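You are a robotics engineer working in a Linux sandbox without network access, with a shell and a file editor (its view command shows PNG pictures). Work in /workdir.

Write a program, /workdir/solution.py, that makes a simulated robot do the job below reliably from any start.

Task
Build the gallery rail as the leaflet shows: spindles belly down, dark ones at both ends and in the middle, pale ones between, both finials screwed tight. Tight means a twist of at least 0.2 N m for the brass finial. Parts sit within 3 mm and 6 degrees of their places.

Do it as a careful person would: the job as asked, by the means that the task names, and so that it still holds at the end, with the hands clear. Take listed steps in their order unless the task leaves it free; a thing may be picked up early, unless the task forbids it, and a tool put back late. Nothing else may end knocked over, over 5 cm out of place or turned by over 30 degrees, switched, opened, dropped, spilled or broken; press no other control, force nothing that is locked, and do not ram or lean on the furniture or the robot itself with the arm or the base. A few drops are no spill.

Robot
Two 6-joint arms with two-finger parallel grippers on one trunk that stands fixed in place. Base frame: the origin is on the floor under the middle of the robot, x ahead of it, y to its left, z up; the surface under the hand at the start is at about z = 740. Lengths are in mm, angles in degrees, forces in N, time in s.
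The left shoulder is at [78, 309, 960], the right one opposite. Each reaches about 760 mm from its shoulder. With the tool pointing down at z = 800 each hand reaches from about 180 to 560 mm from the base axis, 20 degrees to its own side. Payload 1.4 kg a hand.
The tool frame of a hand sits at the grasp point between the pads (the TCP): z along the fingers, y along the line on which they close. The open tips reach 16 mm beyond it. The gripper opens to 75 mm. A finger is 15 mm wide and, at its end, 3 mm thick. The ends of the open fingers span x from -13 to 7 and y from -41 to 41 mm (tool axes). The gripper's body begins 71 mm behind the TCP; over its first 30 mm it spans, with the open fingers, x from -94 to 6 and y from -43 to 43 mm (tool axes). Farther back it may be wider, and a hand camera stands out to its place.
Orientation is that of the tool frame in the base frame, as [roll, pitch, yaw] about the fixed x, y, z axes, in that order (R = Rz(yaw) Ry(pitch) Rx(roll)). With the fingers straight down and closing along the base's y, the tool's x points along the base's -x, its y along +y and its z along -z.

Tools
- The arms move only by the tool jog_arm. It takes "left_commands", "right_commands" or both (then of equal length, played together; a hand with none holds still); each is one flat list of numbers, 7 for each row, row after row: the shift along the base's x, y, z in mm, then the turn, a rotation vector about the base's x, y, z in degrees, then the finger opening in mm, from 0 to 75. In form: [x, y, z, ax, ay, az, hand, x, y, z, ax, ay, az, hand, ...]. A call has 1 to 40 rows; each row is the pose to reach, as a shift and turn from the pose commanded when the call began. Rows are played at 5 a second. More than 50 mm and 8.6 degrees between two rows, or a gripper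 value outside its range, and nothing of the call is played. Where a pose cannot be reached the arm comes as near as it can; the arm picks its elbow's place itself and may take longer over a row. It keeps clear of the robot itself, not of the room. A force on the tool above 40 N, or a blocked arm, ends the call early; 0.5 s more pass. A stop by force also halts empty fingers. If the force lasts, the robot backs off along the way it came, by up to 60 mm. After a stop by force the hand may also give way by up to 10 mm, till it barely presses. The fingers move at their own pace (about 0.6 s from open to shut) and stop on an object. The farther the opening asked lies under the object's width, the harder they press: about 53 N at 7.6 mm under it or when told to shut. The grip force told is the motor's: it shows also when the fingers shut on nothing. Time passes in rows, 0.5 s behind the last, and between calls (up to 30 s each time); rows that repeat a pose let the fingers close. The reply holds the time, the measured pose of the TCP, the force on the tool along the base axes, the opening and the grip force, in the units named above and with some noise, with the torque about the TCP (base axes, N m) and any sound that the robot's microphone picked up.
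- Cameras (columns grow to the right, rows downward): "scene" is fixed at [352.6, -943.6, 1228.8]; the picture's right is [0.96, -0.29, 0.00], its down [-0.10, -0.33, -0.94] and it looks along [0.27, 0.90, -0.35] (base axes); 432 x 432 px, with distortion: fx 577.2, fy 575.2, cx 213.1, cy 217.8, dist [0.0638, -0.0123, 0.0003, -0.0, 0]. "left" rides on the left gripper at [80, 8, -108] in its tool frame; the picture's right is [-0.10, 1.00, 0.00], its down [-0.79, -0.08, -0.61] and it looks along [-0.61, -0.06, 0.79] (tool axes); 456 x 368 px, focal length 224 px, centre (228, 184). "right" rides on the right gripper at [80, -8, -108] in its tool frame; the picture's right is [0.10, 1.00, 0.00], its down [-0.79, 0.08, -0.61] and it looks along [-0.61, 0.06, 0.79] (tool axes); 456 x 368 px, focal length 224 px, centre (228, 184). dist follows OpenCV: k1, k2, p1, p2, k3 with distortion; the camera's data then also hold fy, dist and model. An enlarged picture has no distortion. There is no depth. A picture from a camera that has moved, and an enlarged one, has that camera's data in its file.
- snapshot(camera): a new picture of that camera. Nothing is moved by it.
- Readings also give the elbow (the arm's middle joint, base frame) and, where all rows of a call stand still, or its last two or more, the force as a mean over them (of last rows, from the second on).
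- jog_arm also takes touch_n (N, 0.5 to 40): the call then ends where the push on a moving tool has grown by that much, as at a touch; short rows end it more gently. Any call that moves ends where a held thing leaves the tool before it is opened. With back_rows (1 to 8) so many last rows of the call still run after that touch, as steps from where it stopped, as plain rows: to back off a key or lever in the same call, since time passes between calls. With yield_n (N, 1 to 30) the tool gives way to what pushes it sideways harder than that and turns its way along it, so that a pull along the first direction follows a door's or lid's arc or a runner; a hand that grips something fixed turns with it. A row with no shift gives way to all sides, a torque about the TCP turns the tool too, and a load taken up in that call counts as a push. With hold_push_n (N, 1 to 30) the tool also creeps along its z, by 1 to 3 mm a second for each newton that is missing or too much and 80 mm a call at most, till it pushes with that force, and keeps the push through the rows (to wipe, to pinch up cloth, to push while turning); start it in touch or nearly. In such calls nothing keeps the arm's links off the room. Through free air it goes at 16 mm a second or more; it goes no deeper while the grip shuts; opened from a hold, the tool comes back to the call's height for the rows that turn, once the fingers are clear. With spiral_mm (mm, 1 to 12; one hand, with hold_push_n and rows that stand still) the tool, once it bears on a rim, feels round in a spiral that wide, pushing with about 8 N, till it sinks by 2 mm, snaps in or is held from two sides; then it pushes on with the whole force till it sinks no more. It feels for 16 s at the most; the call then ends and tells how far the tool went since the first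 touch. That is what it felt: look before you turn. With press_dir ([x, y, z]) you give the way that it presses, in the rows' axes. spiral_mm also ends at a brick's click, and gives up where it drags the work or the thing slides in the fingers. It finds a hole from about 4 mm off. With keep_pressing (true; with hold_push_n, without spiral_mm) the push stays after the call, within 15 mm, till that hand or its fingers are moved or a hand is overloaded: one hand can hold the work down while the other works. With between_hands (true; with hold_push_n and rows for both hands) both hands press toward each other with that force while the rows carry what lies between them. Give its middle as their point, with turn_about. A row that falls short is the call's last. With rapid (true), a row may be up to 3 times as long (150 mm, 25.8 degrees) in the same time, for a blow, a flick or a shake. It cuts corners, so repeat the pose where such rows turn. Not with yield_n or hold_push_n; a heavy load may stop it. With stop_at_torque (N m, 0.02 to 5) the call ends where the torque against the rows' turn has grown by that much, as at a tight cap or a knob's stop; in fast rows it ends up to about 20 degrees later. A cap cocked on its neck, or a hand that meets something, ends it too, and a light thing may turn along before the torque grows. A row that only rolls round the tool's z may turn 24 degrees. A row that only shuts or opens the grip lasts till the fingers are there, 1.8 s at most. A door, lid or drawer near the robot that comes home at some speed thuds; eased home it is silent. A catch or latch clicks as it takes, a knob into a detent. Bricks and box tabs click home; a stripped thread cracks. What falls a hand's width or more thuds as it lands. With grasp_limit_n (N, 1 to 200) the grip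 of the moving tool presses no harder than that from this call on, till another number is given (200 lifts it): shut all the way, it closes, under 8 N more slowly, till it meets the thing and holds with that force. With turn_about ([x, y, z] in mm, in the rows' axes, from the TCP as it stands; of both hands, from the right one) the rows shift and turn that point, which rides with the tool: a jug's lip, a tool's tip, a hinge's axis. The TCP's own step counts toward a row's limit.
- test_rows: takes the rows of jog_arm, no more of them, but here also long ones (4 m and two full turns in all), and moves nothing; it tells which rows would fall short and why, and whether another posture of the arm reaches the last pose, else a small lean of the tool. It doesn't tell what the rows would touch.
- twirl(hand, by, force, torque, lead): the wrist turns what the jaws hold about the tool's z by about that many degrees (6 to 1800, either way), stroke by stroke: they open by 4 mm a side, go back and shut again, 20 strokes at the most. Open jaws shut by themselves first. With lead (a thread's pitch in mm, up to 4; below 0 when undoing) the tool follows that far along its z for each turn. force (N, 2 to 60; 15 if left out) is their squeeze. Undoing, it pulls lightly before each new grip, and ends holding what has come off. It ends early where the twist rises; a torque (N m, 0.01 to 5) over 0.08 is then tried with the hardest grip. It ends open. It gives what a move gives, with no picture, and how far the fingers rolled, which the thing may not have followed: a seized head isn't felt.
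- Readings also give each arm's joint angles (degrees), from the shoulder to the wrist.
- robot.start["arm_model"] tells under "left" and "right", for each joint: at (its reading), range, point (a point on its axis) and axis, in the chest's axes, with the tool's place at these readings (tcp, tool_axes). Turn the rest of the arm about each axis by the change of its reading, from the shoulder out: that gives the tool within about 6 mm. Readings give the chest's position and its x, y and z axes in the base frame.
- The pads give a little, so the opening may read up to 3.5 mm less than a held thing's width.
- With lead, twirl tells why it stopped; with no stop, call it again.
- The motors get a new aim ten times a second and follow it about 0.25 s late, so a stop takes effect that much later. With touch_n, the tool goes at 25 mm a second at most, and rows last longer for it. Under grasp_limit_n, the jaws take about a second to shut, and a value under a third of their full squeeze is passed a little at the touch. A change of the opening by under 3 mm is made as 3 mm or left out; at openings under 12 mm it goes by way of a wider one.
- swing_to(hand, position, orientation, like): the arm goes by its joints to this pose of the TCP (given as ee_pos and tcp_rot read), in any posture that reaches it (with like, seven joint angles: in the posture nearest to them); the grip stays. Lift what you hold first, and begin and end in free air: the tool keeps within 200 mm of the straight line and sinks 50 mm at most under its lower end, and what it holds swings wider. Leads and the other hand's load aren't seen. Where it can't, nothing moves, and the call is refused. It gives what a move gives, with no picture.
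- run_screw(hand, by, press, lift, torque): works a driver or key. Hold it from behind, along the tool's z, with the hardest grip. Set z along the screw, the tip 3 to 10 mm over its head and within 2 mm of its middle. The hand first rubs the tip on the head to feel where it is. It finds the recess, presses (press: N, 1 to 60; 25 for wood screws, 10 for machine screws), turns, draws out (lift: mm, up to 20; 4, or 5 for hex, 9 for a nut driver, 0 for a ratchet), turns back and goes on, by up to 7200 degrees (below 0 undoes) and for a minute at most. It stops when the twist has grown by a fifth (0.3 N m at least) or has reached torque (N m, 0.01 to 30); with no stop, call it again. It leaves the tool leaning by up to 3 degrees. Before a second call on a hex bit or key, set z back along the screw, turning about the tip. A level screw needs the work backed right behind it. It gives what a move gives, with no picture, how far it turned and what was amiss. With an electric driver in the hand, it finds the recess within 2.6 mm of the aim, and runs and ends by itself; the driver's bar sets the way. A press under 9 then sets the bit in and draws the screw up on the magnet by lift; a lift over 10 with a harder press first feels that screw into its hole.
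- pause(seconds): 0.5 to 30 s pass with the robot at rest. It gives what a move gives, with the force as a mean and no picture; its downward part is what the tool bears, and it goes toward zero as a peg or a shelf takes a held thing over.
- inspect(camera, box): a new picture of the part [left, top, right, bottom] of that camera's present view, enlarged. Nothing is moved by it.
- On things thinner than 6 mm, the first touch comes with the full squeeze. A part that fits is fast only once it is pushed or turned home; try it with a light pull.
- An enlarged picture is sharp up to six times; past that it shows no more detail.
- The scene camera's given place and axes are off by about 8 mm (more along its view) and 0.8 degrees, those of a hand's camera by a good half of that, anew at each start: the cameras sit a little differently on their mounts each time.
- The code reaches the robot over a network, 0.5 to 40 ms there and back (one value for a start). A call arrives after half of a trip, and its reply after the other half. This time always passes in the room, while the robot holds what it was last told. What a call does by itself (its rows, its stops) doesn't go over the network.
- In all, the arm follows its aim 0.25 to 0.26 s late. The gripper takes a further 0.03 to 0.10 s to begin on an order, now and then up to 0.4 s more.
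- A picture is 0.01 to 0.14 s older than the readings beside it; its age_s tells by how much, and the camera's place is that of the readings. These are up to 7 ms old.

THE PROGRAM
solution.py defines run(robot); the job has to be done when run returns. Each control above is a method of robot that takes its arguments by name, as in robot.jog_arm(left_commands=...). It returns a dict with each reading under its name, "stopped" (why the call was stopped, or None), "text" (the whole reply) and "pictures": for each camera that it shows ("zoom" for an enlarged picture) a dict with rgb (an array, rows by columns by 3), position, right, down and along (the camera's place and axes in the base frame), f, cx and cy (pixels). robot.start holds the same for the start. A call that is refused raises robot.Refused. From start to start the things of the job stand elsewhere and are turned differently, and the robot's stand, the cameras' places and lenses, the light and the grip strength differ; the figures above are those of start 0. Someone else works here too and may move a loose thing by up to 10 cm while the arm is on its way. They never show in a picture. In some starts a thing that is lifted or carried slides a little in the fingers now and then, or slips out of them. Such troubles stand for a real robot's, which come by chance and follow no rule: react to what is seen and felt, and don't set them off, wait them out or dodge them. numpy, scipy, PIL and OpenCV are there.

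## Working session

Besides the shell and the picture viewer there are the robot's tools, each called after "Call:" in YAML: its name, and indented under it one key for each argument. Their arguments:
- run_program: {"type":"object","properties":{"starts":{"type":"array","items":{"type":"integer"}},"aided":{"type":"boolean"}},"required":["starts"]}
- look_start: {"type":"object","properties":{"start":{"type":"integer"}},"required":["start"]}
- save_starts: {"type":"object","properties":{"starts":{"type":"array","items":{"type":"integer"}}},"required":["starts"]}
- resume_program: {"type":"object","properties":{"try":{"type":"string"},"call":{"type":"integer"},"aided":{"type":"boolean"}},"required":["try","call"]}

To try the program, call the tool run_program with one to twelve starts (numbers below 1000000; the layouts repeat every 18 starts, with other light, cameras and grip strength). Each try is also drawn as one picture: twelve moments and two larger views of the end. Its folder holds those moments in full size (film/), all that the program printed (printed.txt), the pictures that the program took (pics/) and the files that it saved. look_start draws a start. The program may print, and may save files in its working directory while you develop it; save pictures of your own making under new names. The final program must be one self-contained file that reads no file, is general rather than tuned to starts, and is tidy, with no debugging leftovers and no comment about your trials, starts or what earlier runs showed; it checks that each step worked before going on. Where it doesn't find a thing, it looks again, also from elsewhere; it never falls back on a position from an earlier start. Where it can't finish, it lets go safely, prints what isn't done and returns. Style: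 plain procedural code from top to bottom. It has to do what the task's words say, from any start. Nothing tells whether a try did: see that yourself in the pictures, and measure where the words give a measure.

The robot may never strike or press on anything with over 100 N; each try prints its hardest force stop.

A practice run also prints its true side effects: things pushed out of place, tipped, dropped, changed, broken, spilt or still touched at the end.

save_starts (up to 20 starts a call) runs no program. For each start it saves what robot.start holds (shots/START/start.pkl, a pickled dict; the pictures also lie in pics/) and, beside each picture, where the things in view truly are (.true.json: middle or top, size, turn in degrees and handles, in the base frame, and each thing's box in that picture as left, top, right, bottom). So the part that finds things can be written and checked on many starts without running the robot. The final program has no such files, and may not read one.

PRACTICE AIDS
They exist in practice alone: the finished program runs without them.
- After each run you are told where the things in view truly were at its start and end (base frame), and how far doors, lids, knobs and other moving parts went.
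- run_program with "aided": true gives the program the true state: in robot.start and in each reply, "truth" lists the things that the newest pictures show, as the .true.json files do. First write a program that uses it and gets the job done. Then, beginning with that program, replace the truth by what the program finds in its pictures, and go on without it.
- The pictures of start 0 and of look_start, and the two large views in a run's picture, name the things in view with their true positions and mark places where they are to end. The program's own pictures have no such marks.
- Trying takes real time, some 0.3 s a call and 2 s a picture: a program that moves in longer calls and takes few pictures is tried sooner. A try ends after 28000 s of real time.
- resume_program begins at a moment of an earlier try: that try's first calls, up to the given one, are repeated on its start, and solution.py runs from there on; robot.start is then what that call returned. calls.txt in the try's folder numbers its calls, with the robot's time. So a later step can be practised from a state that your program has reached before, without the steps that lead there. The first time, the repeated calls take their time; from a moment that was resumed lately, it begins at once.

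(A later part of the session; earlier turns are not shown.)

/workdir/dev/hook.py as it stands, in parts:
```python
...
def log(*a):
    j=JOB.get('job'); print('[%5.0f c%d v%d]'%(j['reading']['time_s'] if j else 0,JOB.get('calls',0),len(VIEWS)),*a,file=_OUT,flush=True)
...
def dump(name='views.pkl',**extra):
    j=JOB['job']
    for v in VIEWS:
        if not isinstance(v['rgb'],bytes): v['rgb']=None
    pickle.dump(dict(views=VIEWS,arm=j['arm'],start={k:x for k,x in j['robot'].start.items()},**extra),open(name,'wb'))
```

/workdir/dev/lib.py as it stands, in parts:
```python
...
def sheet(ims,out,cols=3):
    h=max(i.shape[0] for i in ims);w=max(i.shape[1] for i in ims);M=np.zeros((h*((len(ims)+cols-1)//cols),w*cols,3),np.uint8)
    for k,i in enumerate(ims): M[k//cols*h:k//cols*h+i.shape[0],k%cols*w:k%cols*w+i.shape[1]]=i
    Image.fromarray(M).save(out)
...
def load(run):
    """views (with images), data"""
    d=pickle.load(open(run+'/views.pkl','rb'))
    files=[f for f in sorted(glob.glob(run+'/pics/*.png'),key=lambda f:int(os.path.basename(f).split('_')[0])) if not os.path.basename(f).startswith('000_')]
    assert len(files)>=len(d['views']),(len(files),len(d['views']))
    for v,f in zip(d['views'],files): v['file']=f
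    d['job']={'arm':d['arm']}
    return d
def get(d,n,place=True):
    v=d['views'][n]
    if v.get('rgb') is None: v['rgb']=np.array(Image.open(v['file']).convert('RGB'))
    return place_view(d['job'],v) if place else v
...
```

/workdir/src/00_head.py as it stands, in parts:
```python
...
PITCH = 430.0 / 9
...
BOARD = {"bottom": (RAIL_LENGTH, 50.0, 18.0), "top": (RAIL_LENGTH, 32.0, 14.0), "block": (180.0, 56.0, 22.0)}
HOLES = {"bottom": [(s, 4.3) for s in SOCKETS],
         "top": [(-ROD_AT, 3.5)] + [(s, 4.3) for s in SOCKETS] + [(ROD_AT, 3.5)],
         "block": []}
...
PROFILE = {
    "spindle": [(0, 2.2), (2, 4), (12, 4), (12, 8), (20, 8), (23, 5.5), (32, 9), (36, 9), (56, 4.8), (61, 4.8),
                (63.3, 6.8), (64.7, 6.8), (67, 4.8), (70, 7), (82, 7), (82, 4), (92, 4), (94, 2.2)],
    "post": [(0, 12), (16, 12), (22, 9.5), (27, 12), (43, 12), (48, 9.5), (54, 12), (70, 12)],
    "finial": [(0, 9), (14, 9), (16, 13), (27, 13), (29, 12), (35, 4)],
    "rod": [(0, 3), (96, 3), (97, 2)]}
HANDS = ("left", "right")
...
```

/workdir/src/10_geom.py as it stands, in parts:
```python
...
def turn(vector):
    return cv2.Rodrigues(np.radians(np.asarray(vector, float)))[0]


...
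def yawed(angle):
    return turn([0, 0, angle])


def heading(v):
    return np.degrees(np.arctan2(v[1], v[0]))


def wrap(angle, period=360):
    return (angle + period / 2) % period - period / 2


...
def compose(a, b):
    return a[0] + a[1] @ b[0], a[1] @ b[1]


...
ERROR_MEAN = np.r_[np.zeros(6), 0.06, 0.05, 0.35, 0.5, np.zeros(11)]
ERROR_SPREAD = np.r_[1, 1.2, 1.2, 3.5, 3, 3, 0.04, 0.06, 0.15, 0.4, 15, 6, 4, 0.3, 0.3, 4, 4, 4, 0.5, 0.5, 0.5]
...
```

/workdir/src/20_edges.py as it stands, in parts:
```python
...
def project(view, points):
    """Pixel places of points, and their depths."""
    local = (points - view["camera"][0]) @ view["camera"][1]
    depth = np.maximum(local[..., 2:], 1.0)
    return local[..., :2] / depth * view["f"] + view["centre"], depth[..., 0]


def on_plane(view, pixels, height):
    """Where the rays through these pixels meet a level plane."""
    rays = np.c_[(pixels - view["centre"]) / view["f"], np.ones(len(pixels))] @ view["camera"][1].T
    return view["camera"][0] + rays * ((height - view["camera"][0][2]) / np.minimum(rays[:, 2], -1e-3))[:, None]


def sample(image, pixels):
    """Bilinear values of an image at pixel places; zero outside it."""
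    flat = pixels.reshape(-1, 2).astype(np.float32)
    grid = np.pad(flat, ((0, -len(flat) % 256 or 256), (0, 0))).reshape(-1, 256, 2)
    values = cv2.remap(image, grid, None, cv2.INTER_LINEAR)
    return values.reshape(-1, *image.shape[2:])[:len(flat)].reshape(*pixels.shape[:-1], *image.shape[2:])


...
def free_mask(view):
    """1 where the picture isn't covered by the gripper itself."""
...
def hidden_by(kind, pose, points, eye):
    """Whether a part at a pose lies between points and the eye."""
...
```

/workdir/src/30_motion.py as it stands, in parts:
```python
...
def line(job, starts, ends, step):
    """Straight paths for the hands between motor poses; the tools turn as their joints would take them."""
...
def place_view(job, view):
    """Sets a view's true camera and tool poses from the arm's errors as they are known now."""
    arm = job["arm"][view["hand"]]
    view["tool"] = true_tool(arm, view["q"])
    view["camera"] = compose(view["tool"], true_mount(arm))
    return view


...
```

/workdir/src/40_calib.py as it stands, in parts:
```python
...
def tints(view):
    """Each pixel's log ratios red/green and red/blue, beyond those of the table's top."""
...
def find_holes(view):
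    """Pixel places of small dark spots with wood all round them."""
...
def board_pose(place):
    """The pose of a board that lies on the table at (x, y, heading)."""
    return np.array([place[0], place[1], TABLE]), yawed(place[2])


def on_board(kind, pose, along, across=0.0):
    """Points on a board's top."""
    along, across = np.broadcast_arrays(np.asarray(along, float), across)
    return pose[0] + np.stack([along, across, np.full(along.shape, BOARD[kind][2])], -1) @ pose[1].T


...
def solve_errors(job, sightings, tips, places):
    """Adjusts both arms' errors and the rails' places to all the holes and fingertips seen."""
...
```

Call:
run_program:
  starts: [18,19,20,21,24,26,27,28,29,30]

```text
start 18: the program ran to its end; ended at 71 s after 91 calls; force stops 0; side effects: none; picture: runs/011_start18/film.png
truly, at the start (base frame, mm): bottom rail middle [662.0, -15.0, 798.0], turned -96.0 degrees; top rail middle [555.0, 2.0, 747.0], turned -94.0 degrees; end post middle [400.0, 56.0, 775.0], turned 37.0 degrees; end post middle [445.0, -205.0, 775.0], turned 162.0 degrees; dark spindle middle [478.0, 302.0, 797.0], turned -88.0 degrees; pale spindle middle [522.0, 304.0, 797.0], turned -88.0 degrees; pale spindle middle [521.0, -308.0, 797.0], turned -89.0 degrees; dark spindle middle [477.0, -309.0, 797.0], turned -89.0 degrees; dark spindle middle [566.0, 306.0, 797.0], turned -88.0 degrees; pale spindle middle [433.0, -310.0, 797.0], turned -89.0 degrees; pale spindle middle [609.0, 307.0, 797.0], turned -88.0 degrees; dark spindle middle [565.0, -307.0, 797.0], turned -89.0 degrees; brass finial middle [551.0, 377.0, 753.0], turned 33.0 degrees; brass finial middle [696.0, -361.0, 757.0], turned -68.0 degrees; spindle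 block middle [544.0, 305.0, 751.0], turned -88.0 degrees; spindle block middle [499.0, -308.0, 751.0], turned -89.0 degrees
truly, at the end (base frame, mm): bottom rail middle [662.0, -15.0, 798.0], turned -96.0 degrees; top rail middle [555.0, 2.0, 747.0], turned -94.0 degrees; end post middle [400.0, 56.0, 775.0], turned 37.0 degrees; end post middle [445.0, -205.0, 775.0], turned 162.0 degrees; dark spindle middle [478.0, 302.0, 797.0], turned -88.0 degrees; pale spindle middle [522.0, 304.0, 797.0], turned -88.0 degrees; pale spindle middle [521.0, -308.0, 797.0], turned -89.0 degrees; dark spindle middle [477.0, -309.0, 797.0], turned -89.0 degrees; dark spindle middle [566.0, 306.0, 797.0], turned -88.0 degrees; pale spindle middle [433.0, -310.0, 797.0], turned -89.0 degrees; pale spindle middle [609.0, 307.0, 797.0], turned -88.0 degrees; dark spindle middle [565.0, -307.0, 797.0], turned -89.0 degrees; brass finial middle [551.0, 377.0, 753.0], turned 33.0 degrees; brass finial middle [696.0, -361.0, 757.0], turned -68.0 degrees; spindle block middle [499.0, -308.0, 751.0], turned -89.0 degrees; spindle block middle [544.0, 305.0, 751.0], turned -88.0 degrees

start 19: the program ran to its end; ended at 73 s after 91 calls; force stops 0; side effects: none; picture: runs/011_start19/film.png
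truly, at the start (base frame, mm): bottom rail middle [528.0, 9.0, 798.0], turned -82.0 degrees; top rail middle [410.0, 25.0, 747.0], turned -95.0 degrees; end post middle [407.0, 294.0, 775.0], turned 152.0 degrees; end post middle [622.0, -198.0, 775.0], turned -121.0 degrees; dark spindle middle [526.0, 349.0, 797.0], turned -94.0 degrees; pale spindle middle [570.0, 346.0, 797.0], turned -94.0 degrees; pale spindle middle [482.0, -292.0, 797.0], turned -89.0 degrees; dark spindle middle [438.0, -293.0, 797.0], turned -89.0 degrees; dark spindle middle [614.0, 343.0, 797.0], turned -94.0 degrees; pale spindle middle [394.0, -294.0, 797.0], turned -89.0 degrees; pale spindle middle [658.0, 340.0, 797.0], turned -94.0 degrees; dark spindle middle [526.0, -292.0, 797.0], turned -89.0 degrees; brass finial middle [444.0, 372.0, 753.0], turned 116.0 degrees; brass finial middle [539.0, -417.0, 753.0], turned 56.0 degrees; spindle block middle [460.0, -293.0, 751.0], turned -89.0 degrees; spindle block middle [592.0, 345.0, 751.0], turned -94.0 degrees
truly, at the end (base frame, mm): bottom rail middle [528.0, 9.0, 798.0], turned -82.0 degrees; top rail middle [410.0, 25.0, 747.0], turned -95.0 degrees; end post middle [407.0, 294.0, 775.0], turned 152.0 degrees; end post middle [622.0, -198.0, 775.0], turned -121.0 degrees; dark spindle middle [526.0, 349.0, 797.0], turned -94.0 degrees; pale spindle middle [570.0, 346.0, 797.0], turned -94.0 degrees; pale spindle middle [482.0, -292.0, 797.0], turned -89.0 degrees; dark spindle middle [438.0, -293.0, 797.0], turned -89.0 degrees; dark spindle middle [614.0, 343.0, 797.0], turned -94.0 degrees; pale spindle middle [394.0, -294.0, 797.0], turned -89.0 degrees; pale spindle middle [658.0, 340.0, 797.0], turned -94.0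 degrees; dark spindle middle [526.0, -292.0, 797.0], turned -89.0 degrees; brass finial middle [444.0, 372.0, 753.0], turned 116.0 degrees; brass finial middle [539.0, -417.0, 753.0], turned 56.0 degrees; spindle block middle [460.0, -293.0, 751.0], turned -89.0 degrees; spindle block middle [592.0, 345.0, 751.0], turned -94.0 degrees

start 20: the program ran to its end; ended at 73 s after 91 calls; force stops 0; side effects: none; picture: runs/011_start20/film.png
truly, at the start (base frame, mm): bottom rail middle [541.0, -82.0, 798.0], turned -89.0 degrees; top rail middle [440.0, -79.0, 747.0], turned -93.0 degrees; end post middle [621.0, 86.0, 775.0], turned 100.0 degrees; end post middle [736.0, -357.0, 775.0], turned 25.0 degrees; dark spindle middle [450.0, 231.0, 797.0], turned -88.0 degrees; pale spindle middle [494.0, 233.0, 797.0], turned -88.0 degrees; pale spindle middle [513.0, -399.0, 797.0], turned -98.0 degrees; dark spindle middle [470.0, -393.0, 797.0], turned -98.0 degrees; dark spindle middle [538.0, 235.0, 797.0], turned -88.0 degrees; pale spindle middle [426.0, -387.0, 797.0], turned -98.0 degrees; pale spindle middle [582.0, 237.0, 797.0], turned -88.0 degrees; dark spindle middle [557.0, -405.0, 797.0], turned -98.0 degrees; brass finial middle [362.0, 245.0, 757.0], turned -58.0 degrees; brass finial middle [355.0, -424.0, 753.0], turned 70.0 degrees; spindle block middle [516.0, 234.0, 751.0], turned -88.0 degrees; spindle block middle [491.0, -396.0, 751.0], turned -98.0 degrees
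truly, at the end (base frame, mm): bottom rail middle [541.0, -82.0, 798.0], turned -89.0 degrees; top rail middle [440.0, -79.0, 747.0], turned -93.0 degrees; end post middle [621.0, 86.0, 775.0], turned 100.0 degrees; end post middle [736.0, -357.0, 775.0], turned 25.0 degrees; dark spindle middle [450.0, 231.0, 797.0], turned -88.0 degrees; pale spindle middle [494.0, 233.0, 797.0], turned -88.0 degrees; pale spindle middle [513.0, -399.0, 797.0], turned -98.0 degrees; dark spindle middle [470.0, -393.0, 797.0], turned -98.0 degrees; dark spindle middle [538.0, 235.0, 797.0], turned -88.0 degrees; pale spindle middle [426.0, -387.0, 797.0], turned -98.0 degrees; pale spindle middle [582.0, 237.0, 797.0], turned -88.0 degrees; dark spindle middle [557.0, -405.0, 797.0], turned -98.0 degrees; brass finial middle [362.0, 245.0, 757.0], turned -58.0 degrees; brass finial middle [355.0, -424.0, 753.0], turned 70.0 degrees; spindle block middle [491.0, -396.0, 751.0], turned -98.0 degrees; spindle block middle [516.0, 234.0, 751.0], turned -88.0 degrees

start 21: the program ran to its end; ended at 73 s after 91 calls; force stops 0; side effects: none; picture: runs/011_start21/film.png
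truly, at the start (base frame, mm): bottom rail middle [563.0, -80.0, 798.0], turned -92.0 degrees; top rail middle [461.0, -74.0, 747.0], turned -91.0 degrees; end post middle [347.0, 120.0, 775.0], turned 148.0 degrees; end post middle [628.0, -301.0, 775.0], turned -129.0 degrees; dark spindle middle [466.0, 235.0, 797.0], turned -92.0 degrees; pale spindle middle [510.0, 234.0, 797.0], turned -92.0 degrees; pale spindle middle [507.0, -417.0, 797.0], turned -105.0 degrees; dark spindle middle [464.0, -406.0, 797.0], turned -105.0 degrees; dark spindle middle [554.0, 232.0, 797.0], turned -92.0 degrees; pale spindle middle [422.0, -395.0, 797.0], turned -105.0 degrees; pale spindle middle [598.0, 231.0, 797.0], turned -92.0 degrees; dark spindle middle [549.0, -429.0, 797.0], turned -105.0 degrees; brass finial middle [580.0, 343.0, 757.0], turned -111.0 degrees; brass finial middle [405.0, -521.0, 757.0], turned -111.0 degrees; spindle block middle [486.0, -412.0, 751.0], turned -105.0 degrees; spindle block middle [532.0, 233.0, 751.0], turned -92.0 degrees
truly, at the end (base frame, mm): bottom rail middle [563.0, -80.0, 798.0], turned -92.0 degrees; top rail middle [461.0, -74.0, 747.0], turned -91.0 degrees; end post middle [347.0, 120.0, 775.0], turned 148.0 degrees; end post middle [628.0, -301.0, 775.0], turned -129.0 degrees; dark spindle middle [466.0, 235.0, 797.0], turned -92.0 degrees; pale spindle middle [510.0, 234.0, 797.0], turned -92.0 degrees; pale spindle middle [507.0, -417.0, 797.0], turned -105.0 degrees; dark spindle middle [464.0, -406.0, 797.0], turned -105.0 degrees; dark spindle middle [554.0, 232.0, 797.0], turned -92.0 degrees; pale spindle middle [422.0, -395.0, 797.0], turned -105.0 degrees; pale spindle middle [598.0, 231.0, 797.0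], turned -92.0 degrees; dark spindle middle [549.0, -429.0, 797.0], turned -105.0 degrees; brass finial middle [580.0, 343.0, 757.0], turned -111.0 degrees; brass finial middle [405.0, -521.0, 757.0], turned -111.0 degrees; spindle block middle [486.0, -412.0, 751.0], turned -105.0 degrees; spindle block middle [532.0, 233.0, 751.0], turned -92.0 degrees

start 24: the program ran to its end; ended at 72 s after 91 calls; force stops 0; side effects: none; picture: runs/011_start24/film.png
truly, at the start (base frame, mm): bottom rail middle [552.0, -20.0, 798.0], turned -85.0 degrees; top rail middle [437.0, 10.0, 747.0], turned -100.0 degrees; end post middle [315.0, 289.0, 775.0], turned 29.0 degrees; end post middle [774.0, -261.0, 775.0], turned -41.0 degrees; dark spindle middle [467.0, 308.0, 797.0], turned -92.0 degrees; pale spindle middle [511.0, 307.0, 797.0], turned -92.0 degrees; pale spindle middle [535.0, -316.0, 797.0], turned -88.0 degrees; dark spindle middle [491.0, -317.0, 797.0], turned -88.0 degrees; dark spindle middle [555.0, 306.0, 797.0], turned -92.0 degrees; pale spindle middle [447.0, -319.0, 797.0], turned -88.0 degrees; pale spindle middle [599.0, 304.0, 797.0], turned -92.0 degrees; dark spindle middle [579.0, -314.0, 797.0], turned -88.0 degrees; brass finial middle [478.0, 390.0, 753.0], turned 48.0 degrees; brass finial middle [519.0, -445.0, 757.0], turned -61.0 degrees; spindle block middle [533.0, 306.0, 751.0], turned -92.0 degrees; spindle block middle [513.0, -317.0, 751.0], turned -88.0 degrees
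truly, at the end (base frame, mm): bottom rail middle [552.0, -20.0, 798.0], turned -85.0 degrees; top rail middle [437.0, 10.0, 747.0], turned -100.0 degrees; end post middle [315.0, 289.0, 775.0], turned 29.0 degrees; end post middle [774.0, -261.0, 775.0], turned -41.0 degrees; dark spindle middle [467.0, 308.0, 797.0], turned -92.0 degrees; pale spindle middle [511.0, 307.0, 797.0], turned -92.0 degrees; pale spindle middle [535.0, -316.0, 797.0], turned -88.0 degrees; dark spindle middle [491.0, -317.0, 797.0], turned -88.0 degrees; dark spindle middle [555.0, 306.0, 797.0], turned -92.0 degrees; pale spindle middle [447.0, -319.0, 797.0], turned -88.0 degrees; pale spindle middle [599.0, 304.0, 797.0], turned -92.0 degrees; dark spindle middle [579.0, -314.0, 797.0], turned -88.0 degrees; brass finial middle [478.0, 390.0, 753.0], turned 48.0 degrees; brass finial middle [519.0, -445.0, 757.0], turned -61.0 degrees; spindle block middle [513.0, -317.0, 751.0], turned -88.0 degrees; spindle block middle [533.0, 306.0, 751.0], turned -92.0 degrees

start 26: the program ran to its end; ended at 72 s after 91 calls; force stops 0; side effects: none; picture: runs/011_start26/film.png
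truly, at the start (base frame, mm): bottom rail middle [546.0, 29.0, 798.0], turned -85.0 degrees; top rail middle [432.0, -1.0, 747.0], turned -95.0 degrees; end post middle [533.0, 372.0, 775.0], turned 49.0 degrees; end post middle [673.0, -270.0, 775.0], turned 128.0 degrees; dark spindle middle [464.0, 310.0, 797.0], turned -90.0 degrees; pale spindle middle [508.0, 310.0, 797.0], turned -90.0 degrees; pale spindle middle [535.0, -337.0, 797.0], turned -89.0 degrees; dark spindle middle [491.0, -337.0, 797.0], turned -89.0 degrees; dark spindle middle [552.0, 310.0, 797.0], turned -90.0 degrees; pale spindle middle [447.0, -338.0, 797.0], turned -89.0 degrees; pale spindle middle [596.0, 310.0, 797.0], turned -90.0 degrees; dark spindle middle [579.0, -336.0, 797.0], turned -89.0 degrees; brass finial middle [466.0, 404.0, 753.0], turned 62.0 degrees; brass finial middle [506.0, -417.0, 753.0], turned -61.0 degrees; spindle block middle [530.0, 310.0, 751.0], turned -90.0 degrees; spindle block middle [513.0, -337.0, 751.0], turned -89.0 degrees
truly, at the end (base frame, mm): bottom rail middle [546.0, 29.0, 798.0], turned -85.0 degrees; top rail middle [432.0, -1.0, 747.0], turned -95.0 degrees; end post middle [533.0, 372.0, 775.0], turned 49.0 degrees; end post middle [673.0, -270.0, 775.0], turned 128.0 degrees; dark spindle middle [464.0, 310.0, 797.0], turned -90.0 degrees; pale spindle middle [508.0, 310.0, 797.0], turned -90.0 degrees; pale spindle middle [535.0, -337.0, 797.0], turned -89.0 degrees; dark spindle middle [491.0, -337.0, 797.0], turned -89.0 degrees; dark spindle middle [552.0, 310.0, 797.0], turned -90.0 degrees; pale spindle middle [447.0, -338.0, 797.0], turned -89.0 degrees; pale spindle middle [596.0, 310.0, 797.0], turned -90.0 degrees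; dark spindle middle [579.0, -336.0, 797.0], turned -89.0 degrees; brass finial middle [466.0, 404.0, 753.0], turned 62.0 degrees; brass finial middle [506.0, -417.0, 753.0], turned -61.0 degrees; spindle block middle [513.0, -337.0, 751.0], turned -89.0 degrees; spindle block middle [530.0, 310.0, 751.0], turned -90.0 degrees

start 27: the program ran to its end; ended at 76 s after 91 calls; force stops 0; side effects: none; picture: runs/011_start27/film.png
truly, at the start (base frame, mm): bottom rail middle [591.0, -51.0, 798.0], turned -97.0 degrees; top rail middle [444.0, -3.0, 747.0], turned -82.0 degrees; end post middle [548.0, 352.0, 775.0], turned -149.0 degrees; end post middle [422.0, -321.0, 775.0], turned -66.0 degrees; dark spindle middle [388.0, 288.0, 797.0], turned -90.0 degrees; pale spindle middle [432.0, 288.0, 797.0], turned -90.0 degrees; pale spindle middle [557.0, -383.0, 797.0], turned -91.0 degrees; dark spindle middle [513.0, -382.0, 797.0], turned -91.0 degrees; dark spindle middle [476.0, 287.0, 797.0], turned -90.0 degrees; pale spindle middle [469.0, -381.0, 797.0], turned -91.0 degrees; pale spindle middle [520.0, 287.0, 797.0], turned -90.0 degrees; dark spindle middle [601.0, -384.0, 797.0], turned -91.0 degrees; brass finial middle [364.0, 346.0, 757.0], turned -92.0 degrees; brass finial middle [371.0, -456.0, 757.0], turned -123.0 degrees; spindle block middle [454.0, 287.0, 751.0], turned -90.0 degrees; spindle block middle [535.0, -382.0, 751.0], turned -91.0 degrees
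truly, at the end (base frame, mm): bottom rail middle [591.0, -51.0, 798.0], turned -97.0 degrees; top rail middle [444.0, -3.0, 747.0], turned -82.0 degrees; end post middle [548.0, 352.0, 775.0], turned -149.0 degrees; end post middle [422.0, -321.0, 775.0], turned -66.0 degrees; dark spindle middle [388.0, 288.0, 797.0], turned -90.0 degrees; pale spindle middle [557.0, -383.0, 797.0], turned -91.0 degrees; dark spindle middle [513.0, -382.0, 797.0], turned -91.0 degrees; dark spindle middle [476.0, 287.0, 797.0], turned -90.0 degrees; pale spindle middle [469.0, -381.0, 797.0], turned -91.0 degrees; pale spindle middle [520.0, 287.0, 797.0], turned -90.0 degrees; dark spindle middle [601.0, -384.0, 797.0], turned -91.0 degrees; brass finial middle [364.0, 346.0, 757.0], turned -92.0 degrees; brass finial middle [371.0, -456.0, 757.0], turned -123.0 degrees; spindle block middle [454.0, 287.0, 751.0], turned -90.0 degrees; spindle block middle [535.0, -382.0, 751.0], turned -91.0 degrees

start 28: the program ran to its end; ended at 74 s after 91 calls; force stops 0; side effects: none; picture: runs/011_start28/film.png
truly, at the start (base frame, mm): bottom rail middle [572.0, 119.0, 798.0], turned -95.0 degrees; top rail middle [417.0, 97.0, 747.0], turned -95.0 degrees; end post middle [658.0, 475.0, 775.0], turned -123.0 degrees; end post middle [602.0, -350.0, 775.0], turned -3.0 degrees; dark spindle middle [369.0, 414.0, 797.0], turned -87.0 degrees; pale spindle middle [413.0, 417.0, 797.0], turned -87.0 degrees; pale spindle middle [441.0, -211.0, 797.0], turned -82.0 degrees; dark spindle middle [398.0, -217.0, 797.0], turned -82.0 degrees; dark spindle middle [457.0, 419.0, 797.0], turned -87.0 degrees; pale spindle middle [354.0, -223.0, 797.0],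 turned -82.0 degrees; pale spindle middle [501.0, 422.0, 797.0], turned -87.0 degrees; dark spindle middle [485.0, -204.0, 797.0], turned -82.0 degrees; brass finial middle [492.0, 485.0, 753.0], turned 19.0 degrees; brass finial middle [450.0, -323.0, 757.0], turned -99.0 degrees; spindle block middle [420.0, -214.0, 751.0], turned -82.0 degrees; spindle block middle [435.0, 418.0, 751.0], turned -87.0 degrees
truly, at the end (base frame, mm): bottom rail middle [572.0, 119.0, 798.0], turned -95.0 degrees; top rail middle [417.0, 97.0, 747.0], turned -95.0 degrees; end post middle [658.0, 475.0, 775.0], turned -123.0 degrees; end post middle [602.0, -350.0, 775.0], turned -3.0 degrees; dark spindle middle [369.0, 414.0, 797.0], turned -87.0 degrees; pale spindle middle [413.0, 417.0, 797.0], turned -87.0 degrees; pale spindle middle [441.0, -211.0, 797.0], turned -82.0 degrees; dark spindle middle [398.0, -217.0, 797.0], turned -82.0 degrees; dark spindle middle [457.0, 419.0, 797.0], turned -87.0 degrees; pale spindle middle [354.0, -223.0, 797.0], turned -82.0 degrees; pale spindle middle [501.0, 422.0, 797.0], turned -87.0 degrees; dark spindle middle [485.0, -204.0, 797.0], turned -82.0 degrees; brass finial middle [492.0, 485.0, 753.0], turned 19.0 degrees; brass finial middle [450.0, -323.0, 757.0], turned -99.0 degrees; spindle block middle [435.0, 418.0, 751.0], turned -87.0 degrees; spindle block middle [420.0, -214.0, 751.0], turned -82.0 degrees

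start 29: the program ran to its end; ended at 73 s after 91 calls; force stops 0; side effects: none; picture: runs/011_start29/film.png
truly, at the start (base frame, mm): bottom rail middle [538.0, 24.0, 798.0], turned -86.0 degrees; top rail middle [402.0, 0.0, 747.0], turned -97.0 degrees; end post middle [286.0, 433.0, 775.0], turned -43.0 degrees; end post middle [640.0, -233.0, 775.0], turned 41.0 degrees; dark spindle middle [464.0, 310.0, 797.0], turned -90.0 degrees; pale spindle middle [508.0, 310.0, 797.0], turned -90.0 degrees; pale spindle middle [519.0, -297.0, 797.0], turned -95.0 degrees; dark spindle middle [475.0, -293.0, 797.0], turned -95.0 degrees; dark spindle middle [552.0, 310.0, 797.0], turned -90.0 degrees; pale spindle middle [431.0, -288.0, 797.0], turned -95.0 degrees; pale spindle middle [596.0, 310.0, 797.0], turned -90.0 degrees; dark spindle middle [562.0, -301.0, 797.0], turned -95.0 degrees; brass finial middle [498.0, 423.0, 753.0], turned 69.0 degrees; brass finial middle [567.0, -410.0, 753.0], turned 152.0 degrees; spindle block middle [530.0, 310.0, 751.0], turned -90.0 degrees; spindle block middle [497.0, -295.0, 751.0], turned -95.0 degrees
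truly, at the end (base frame, mm): bottom rail middle [538.0, 24.0, 798.0], turned -86.0 degrees; top rail middle [402.0, 0.0, 747.0], turned -97.0 degrees; end post middle [286.0, 433.0, 775.0], turned -43.0 degrees; end post middle [640.0, -233.0, 775.0], turned 41.0 degrees; dark spindle middle [464.0, 310.0, 797.0], turned -90.0 degrees; pale spindle middle [508.0, 310.0, 797.0], turned -90.0 degrees; pale spindle middle [519.0, -297.0, 797.0], turned -95.0 degrees; dark spindle middle [475.0, -293.0, 797.0], turned -95.0 degrees; dark spindle middle [552.0, 310.0, 797.0], turned -90.0 degrees; pale spindle middle [431.0, -288.0, 797.0], turned -95.0 degrees; pale spindle middle [596.0, 310.0, 797.0], turned -90.0 degrees; dark spindle middle [562.0, -301.0, 797.0], turned -95.0 degrees; brass finial middle [498.0, 423.0, 753.0], turned 69.0 degrees; brass finial middle [567.0, -410.0, 753.0], turned 152.0 degrees; spindle block middle [497.0, -295.0, 751.0], turned -95.0 degrees; spindle block middle [530.0, 310.0, 751.0], turned -90.0 degrees

start 30: the program ran to its end; ended at 72 s after 91 calls; force stops 0; side effects: none; picture: runs/011_start30/film.png
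truly, at the start (base frame, mm): bottom rail middle [550.0, 41.0, 798.0], turned -103.0 degrees; top rail middle [414.0, 46.0, 747.0], turned -96.0 degrees; end post middle [684.0, 492.0, 775.0], turned 108.0 degrees; end post middle [585.0, -269.0, 775.0], turned -6.0 degrees; dark spindle middle [445.0, 361.0, 797.0], turned -83.0 degrees; pale spindle middle [489.0, 367.0, 797.0], turned -83.0 degrees; pale spindle middle [479.0, -248.0, 797.0], turned -84.0 degrees; dark spindle middle [435.0, -253.0, 797.0], turned -84.0 degrees; dark spindle middle [532.0, 373.0, 797.0], turned -83.0 degrees; pale spindle middle [391.0, -258.0, 797.0], turned -84.0 degrees; pale spindle middle [576.0, 378.0, 797.0], turned -83.0 degrees; dark spindle middle [522.0, -243.0, 797.0], turned -84.0 degrees; brass finial middle [485.0, 486.0, 757.0], turned -98.0 degrees; brass finial middle [597.0, -371.0, 757.0], turned -121.0 degrees; spindle block middle [511.0, 370.0, 751.0], turned -83.0 degrees; spindle block middle [457.0, -250.0, 751.0], turned -84.0 degrees
truly, at the end (base frame, mm): bottom rail middle [550.0, 41.0, 798.0], turned -103.0 degrees; top rail middle [414.0, 46.0, 747.0], turned -96.0 degrees; end post middle [684.0, 492.0, 775.0], turned 108.0 degrees; end post middle [585.0, -269.0, 775.0], turned -6.0 degrees; dark spindle middle [445.0, 361.0, 797.0], turned -83.0 degrees; pale spindle middle [489.0, 367.0, 797.0], turned -83.0 degrees; pale spindle middle [479.0, -248.0, 797.0], turned -84.0 degrees; dark spindle middle [435.0, -253.0, 797.0], turned -84.0 degrees; dark spindle middle [532.0, 373.0, 797.0], turned -83.0 degrees; pale spindle middle [391.0, -258.0, 797.0], turned -84.0 degrees; pale spindle middle [576.0, 378.0, 797.0], turned -83.0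 degrees; dark spindle middle [522.0, -243.0, 797.0], turned -84.0 degrees; brass finial middle [485.0, 486.0, 757.0], turned -98.0 degrees; brass finial middle [597.0, -371.0, 757.0], turned -121.0 degrees; spindle block middle [511.0, 370.0, 751.0], turned -83.0 degrees; spindle block middle [457.0, -250.0, 751.0], turned -84.0 degrees
```

```bash
cd /workdir && cat >> dev/lib.py <<'EOF'
def truth(start):
    things={}
    for f in glob.glob('/workdir/shots/%d/pics/*.true.json'%(start%18)):
        for t in json.load(open(f))['things']: things[t['name'],tuple(t['centre'])]=t
    return list(things.values())
def true_pose(t):
    c=np.array(t['centre'],float); n=t['name']
    if 'rail' in n: return n.split()[0],board_pose([c[0],c[1],t['yaw']%180])
    if 'block' in n: return 'block',board_pose([c[0],c[1],wrap(t['yaw']+90,180)])
    kind=n.split()[-1]
    if kind not in PROFILE: return None,None
    h=PROFILE[kind][-1][0]
    R=np.eye(3) if t['tilt']<45 else yawed(t['yaw'])@turn([0,90,0])
    return kind,(c-R[:,2]*h/2,R)
def start_of(run): return int(run.rstrip('/').split('start')[-1])
EOF
cat > dev/c2.py <<'EOF'
# truth-seeded calibration, saved to cal.pkl
exec(open('dev/lib.py').read())
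for run in sorted(glob.glob('runs/011_*')):
    d=load(run); T=[true_pose(t) for t in truth(start_of(run))]
    P={k:np.r_[p[0][:2],heading(p[1][:,0])] for k,p in T if k in('top','bottom')}
    job=d['job']; tips=[(get(d,n),x) for n,x in d['tips']]
    G=[[get(d,n) for n in g] for g in d['groups']]
    S=[[find_holes(v) for v in g] for g in G]
    # search wrist offsets by brute force
    for hand in HANDS:
        best=None
        arm=job['arm'][hand]
        H=np.vstack([on_board(k,board_pose(P[k]),[h for h,_ in HOLES[k]]) for k in P])
        rng=np.random.default_rng(0)
        def cost(e,w):
            arm['errors']=e; c=0
            for g,s in zip(G,S):
                if g[0]['hand']!=hand: continue
                place_view(job,g[0]); g[1]['camera']=g[0]['camera']
                p=np.vstack([on_plane(v,x,756) for v,x in zip(g,s)])
                if len(p): c+=np.exp(-(np.linalg.norm(p[:,None,:2]-H[:,:2],axis=2).min(1)/w)**2).sum()
            return c
        e=ERROR_MEAN.copy(); 
        E=[e+rng.normal(size=21)*ERROR_SPREAD*np.r_[np.ones(6),np.zeros(4),1,1,np.zeros(9)] for _ in range(500)]
        e=max(E,key=lambda e:cost(e,10)); arm['errors']=e
    places={k:v.copy() for k,v in P.items()}
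    for gate in (14,10,6,3,2):
        sight=[]
        for g,s in zip(G,S):
            for v in g: place_view(job,v)
            rays=np.vstack([(p-v['centre'])/v['f'] for v,p in zip(g,s)]); named={}
            for k in P:
                al=np.array([h for h,_ in HOLES[k]]); H=on_board(k,board_pose(places[k]),al)
                p=np.vstack([on_plane(v,x,H[0,2]) for v,x in zip(g,s)])
                if not len(p): continue
                D=np.linalg.norm(p[:,None]-H,axis=2); ok=D.min(1)<gate
                if ok.sum()>=2: named[k]=(rays[ok],al[D.argmin(1)[ok]],None)
            if named: sight.append((g[0],named))
        solve_errors(job,sight,tips,places)
    print(run,len(tips),len(sight),sum(len(x[0]) for _,n in sight for x in n.values()),{k:places[k]-P[k] for k in P},np.median([v['miss']*224 for v,_ in sight]).round(2),np.max([v['miss']*224 for v,_ in sight]).round(2))
    pickle.dump(dict(arm=job['arm'],places=places,P=P),open(run+'/cal.pkl','wb'))
EOF
python3 dev/c2.py
```

```text
runs/011_start18 12 20 199 {'bottom': array([-12.24,  -3.19,  -0.78]), 'top': array([-11.38,  -3.32,  -0.8 ])} 0.26 0.64
runs/011_start19 12 24 207 {'bottom': array([ 0.61, -2.74, -0.28]), 'top': array([ 0.4 , -2.29, -0.05])} 0.32 0.83
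runs/011_start20 12 22 236 {'bottom': array([-2.09, -1.15, -0.46]), 'top': array([-2.55, -1.12,  0.02])} 0.27 0.64
runs/011_start21 10 20 213 {'bottom': array([-7.33, -0.99,  0.28]), 'top': array([-7.49, -1.31, -0.29])} 0.31 0.64
runs/011_start24 12 24 217 {'bottom': array([-10.71,   3.21,  -0.3 ]), 'top': array([-11.56,   1.91,   0.81])} 0.28 0.59
runs/011_start26 12 24 218 {'bottom': array([-12.21,   3.96,   0.17]), 'top': array([-12.81,   3.04,   0.41])} 0.32 1.01
runs/011_start27 9 23 198 {'bottom': array([-7.31,  1.07,  0.08]), 'top': array([-8.24,  1.08,  0.43])} 0.33 0.87
runs/011_start28 11 22 189 {'bottom': array([-20.08,  -3.16,  -0.57]), 'top': array([-19.63,  -2.38,  -0.06])} 0.32 0.68
runs/011_start29 12 24 204 {'bottom': array([ 1.86,  1.21, -0.05]), 'top': array([1.2 , 0.66, 0.16])} 0.33 0.82
runs/011_start30 10 23 213 {'bottom': array([-7.95,  1.34,  0.3 ]), 'top': array([-7.58,  1.48, -0.07])} 0.3 0.97
```

```bash
cd /workdir && cat >> dev/lib.py <<'EOF'
def load_cal(run):
    d=load(run); c=pickle.load(open(run+'/cal.pkl','rb')); d['arm']=d['job']['arm']=c['arm']; d['places']=c['places']
    a=np.mean([c['places'][k][2]-c['P'][k][2] for k in c['P']]); R=yawed(a)
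    sh=np.mean([np.r_[c['places'][k][:2],0]-R@np.r_[c['P'][k][:2],0] for k in c['P']],0)
    d['things']=[(t['name'],k,compose((sh,R),p)) for t in truth(start_of(run)) for k,p in [true_pose(t)] if k]
    return d
EOF
cat > dev/c3.py <<'EOF'
exec(open('dev/lib.py').read())
import matplotlib; matplotlib.use('Agg')
EOF
python3 dev/c3.py; cat > dev/c3.py <<'EOF'
exec(open('dev/lib.py').read())
ims=[]
COL={'bottom rail':(255,0,0),'top rail':(255,0,0),'end post':(255,0,255),'dark spindle':(0,0,0),'pale spindle':(0,200,0),'brass finial':(200,200,0),'spindle block':(0,150,255),'table':(120,120,120)}
ALL=[]
for run in sorted(glob.glob('runs/011_*')):
    d=load_cal(run); data={}
    for g in d['groups']:
        for n in g:
            v=get(d,n); t=tints(v); eye=v['camera'][0]
            lum=np.log(cv2.GaussianBlur(v['rgb'].astype(np.float32),(0,0),1.)+6).mean(2)
            tab=np.median(lum[(np.abs(t).max(2)<.1)])
            F=np.dstack([t,lum-tab]).astype(np.float32)
            for name,k,p in d['things']:
                if k in BOARD:
                    al=(np.arange(9)-4)*PITCH if k!='block' else np.arange(-80,81,20.)
                    pts=on_board(k,p,al,0 if k!='block' else 18)
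                else:
                    pts=p[0]+np.outer({'post':[10,35,60],'spindle':[18,34,40,75],'finial':[8,20,24]}[k],p[1][:,2])
                px,dep=project(v,pts); ok=(sample(free_mask(v),px)>.9)&(dep<480)
                for n2,k2,p2 in d['things']:
                    if p2 is not p and ok.any(): ok&=~hidden_by(k2,p2,pts,eye)
                data.setdefault(name,[]).append(np.c_[sample(F,px)[ok],np.full(ok.sum(),v['hand']=='left')])
    im=np.full((330,660,3),255,np.uint8)
    for name,x in data.items():
        x=np.vstack(x); ALL.append((run,name,x))
        for r,w,l,_ in x:
            cv2.circle(im,(int(w/2.6*330),int(330-r/1.2*330)),1,COL[name],-1)
            cv2.circle(im,(int(330+w/2.6*330),int(120-l*100)),1,COL[name],-1)
    for h in (.2,.3,.4,.5,.6): cv2.line(im,(0,330),(330,int(330-h*2.6/1.2*330)),(200,200,200))
    cv2.putText(im,run[-2:],(5,15),0,.5,(0,0,0)); ims.append(im)
sheet(ims,'out/c3.png',3); pickle.dump(ALL,open('out/col.pkl','wb'))
EOF
python3 dev/c3.py
```

```text
Traceback (most recent call last):
  File "/workdir/dev/c3.py", line 2, in <module>
    import matplotlib; matplotlib.use('Agg')
    ^^^^^^^^^^^^^^^^^
ModuleNotFoundError: No module named 'matplotlib'
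```

View /workdir/out/c3.png

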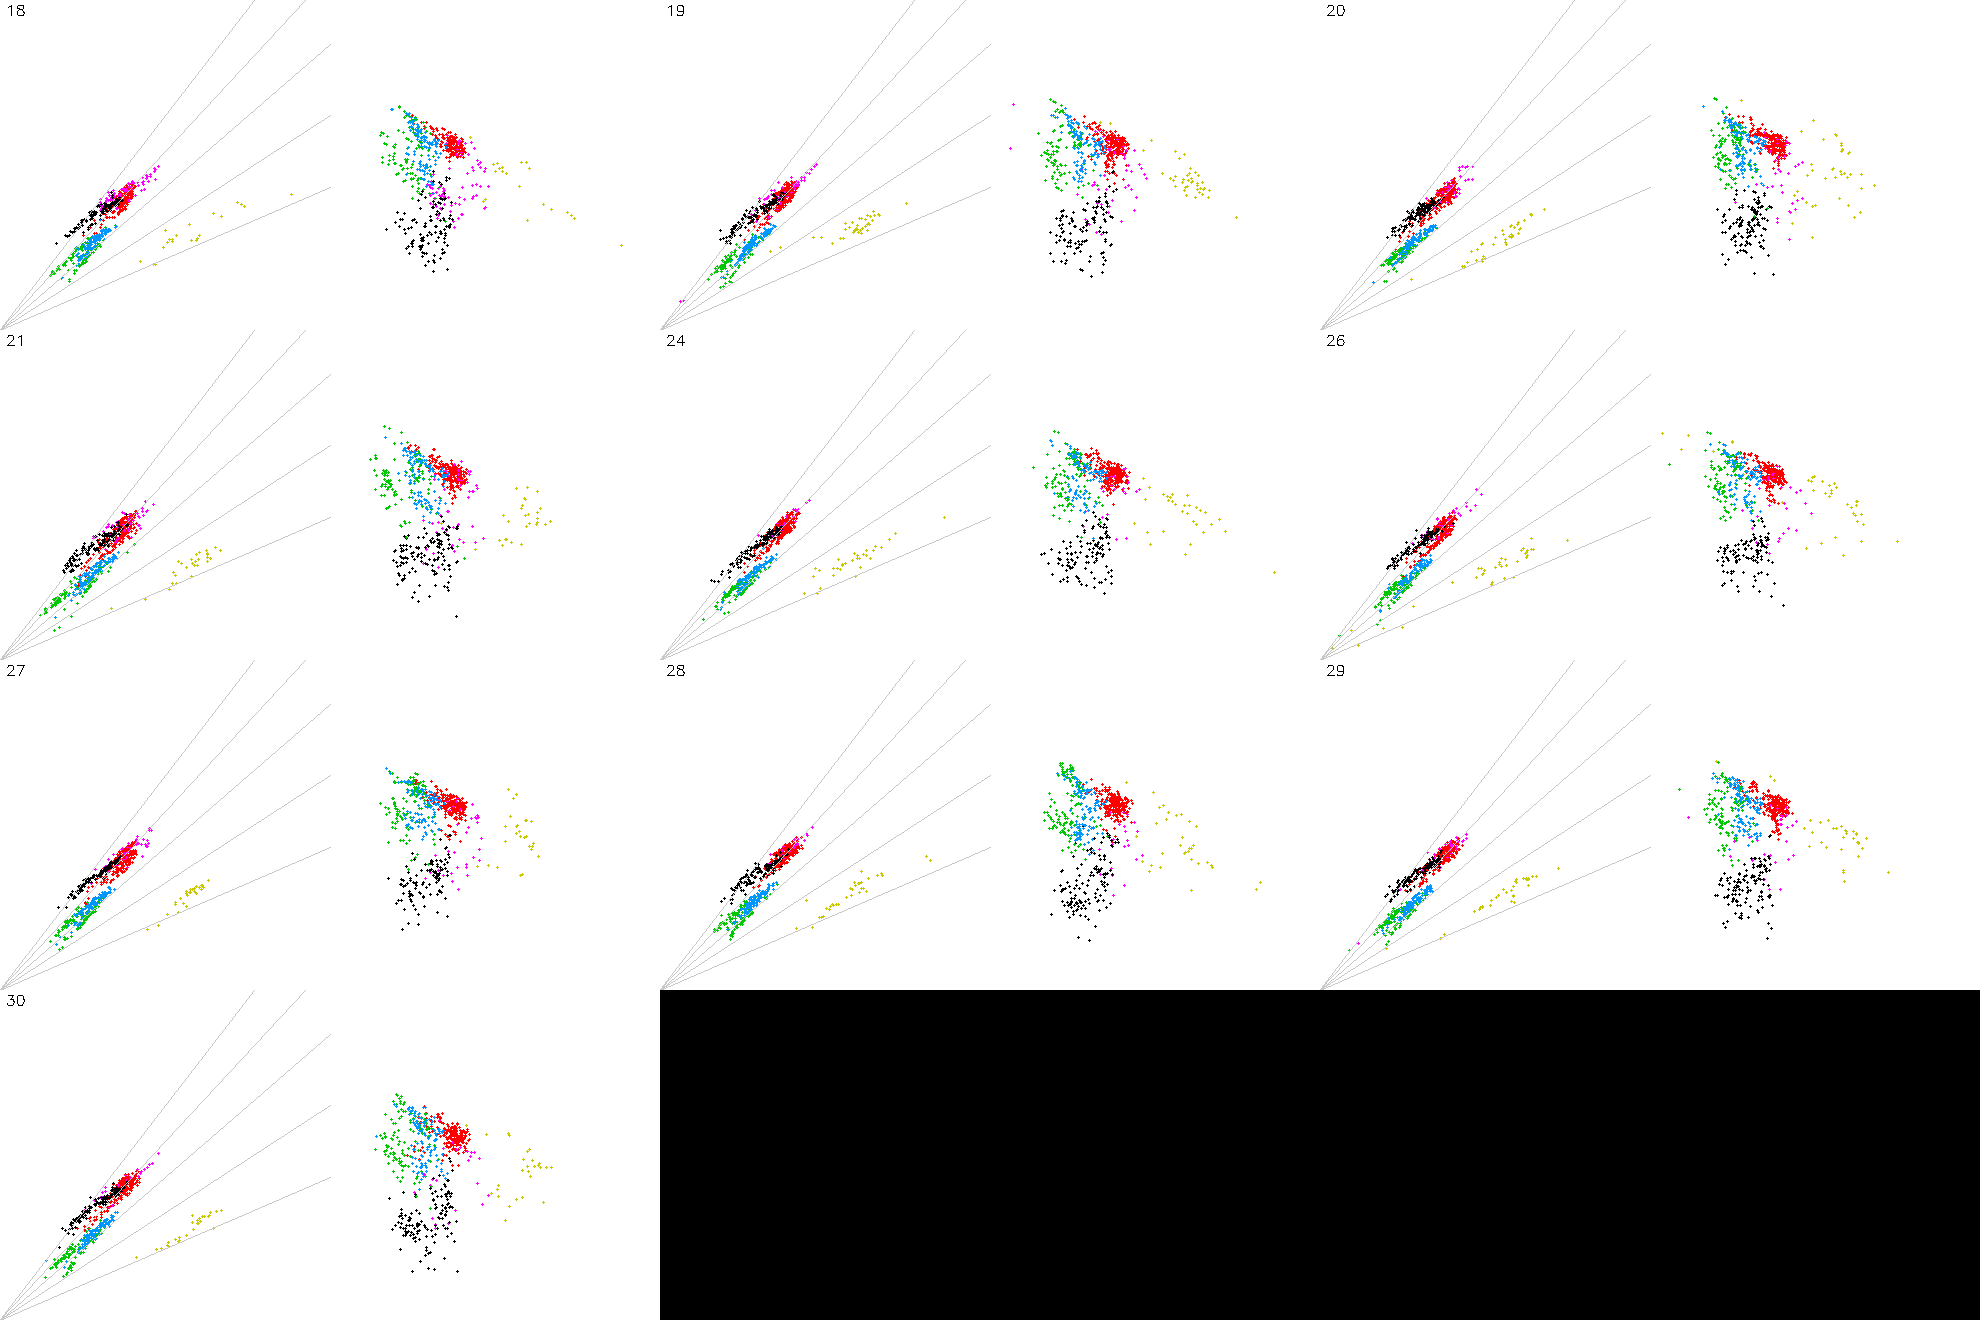

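```bash
cd /workdir && cat > dev/c4.py <<'EOF'
exec(open('dev/lib.py').read())
A=pickle.load(open('out/col.pkl','rb'))
for name in sorted({a[1] for a in A}):
    x=np.vstack([a[2] for a in A if a[1]==name]); q=[1,5,25,50,75,95,99]
    print('%-14s'%name,len(x),'warm',np.percentile(x[:,1],q),'hue',np.percentile(x[:,0]/x[:,1],q),'lum',np.percentile(x[:,2],[5,50,95]),'r-.33w',np.percentile(x[:,0]-.33*x[:,1],[1,5,50,95,99]))
EOF
python3 dev/c4.py
```

```text
bottom rail    1052 warm [0.67 0.79 0.91 0.96 0.99 1.05 1.07] hue [0.46 0.47 0.48 0.5  0.52 0.54 0.55] lum [-0.41 -0.26 -0.11] r-.33w [0.11 0.12 0.17 0.19 0.2 ]
brass finial   318 warm [0.5  1.08 1.36 1.52 1.6  1.74 2.08] hue [0.19 0.2  0.22 0.24 0.25 0.26 0.31] lum [-0.97 -0.58 -0.12] r-.33w [-0.22 -0.18 -0.14 -0.09 -0.02]
dark spindle   1194 warm [0.5  0.56 0.67 0.79 0.87 0.94 0.99] hue [0.49 0.5  0.52 0.54 0.59 0.63 0.66] lum [-1.38 -1.05 -0.72] r-.33w [0.13 0.14 0.17 0.19 0.2 ]
end post       371 warm [0.66 0.76 0.89 1.   1.09 1.19 1.23] hue [0.44 0.46 0.48 0.5  0.54 0.58 0.6 ] lum [-1.02 -0.61 -0.21] r-.33w [0.11 0.13 0.18 0.21 0.22]
pale spindle   1142 warm [0.39 0.44 0.54 0.61 0.69 0.78 0.86] hue [0.32 0.36 0.4  0.43 0.46 0.49 0.51] lum [-0.68 -0.27  0.06] r-.33w [-0.01  0.02  0.06  0.09  0.1 ]
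spindle block  1096 warm [0.49 0.6  0.67 0.72 0.8  0.87 0.91] hue [0.38 0.4  0.42 0.43 0.44 0.46 0.47] lum [-0.59 -0.24  0.01] r-.33w [0.03 0.04 0.07 0.09 0.1 ]
top rail       1188 warm [0.68 0.79 0.93 0.98 1.02 1.07 1.09] hue [0.45 0.45 0.47 0.49 0.51 0.53 0.54] lum [-0.37 -0.23 -0.05] r-.33w [0.1  0.11 0.15 0.19 0.2 ]
```

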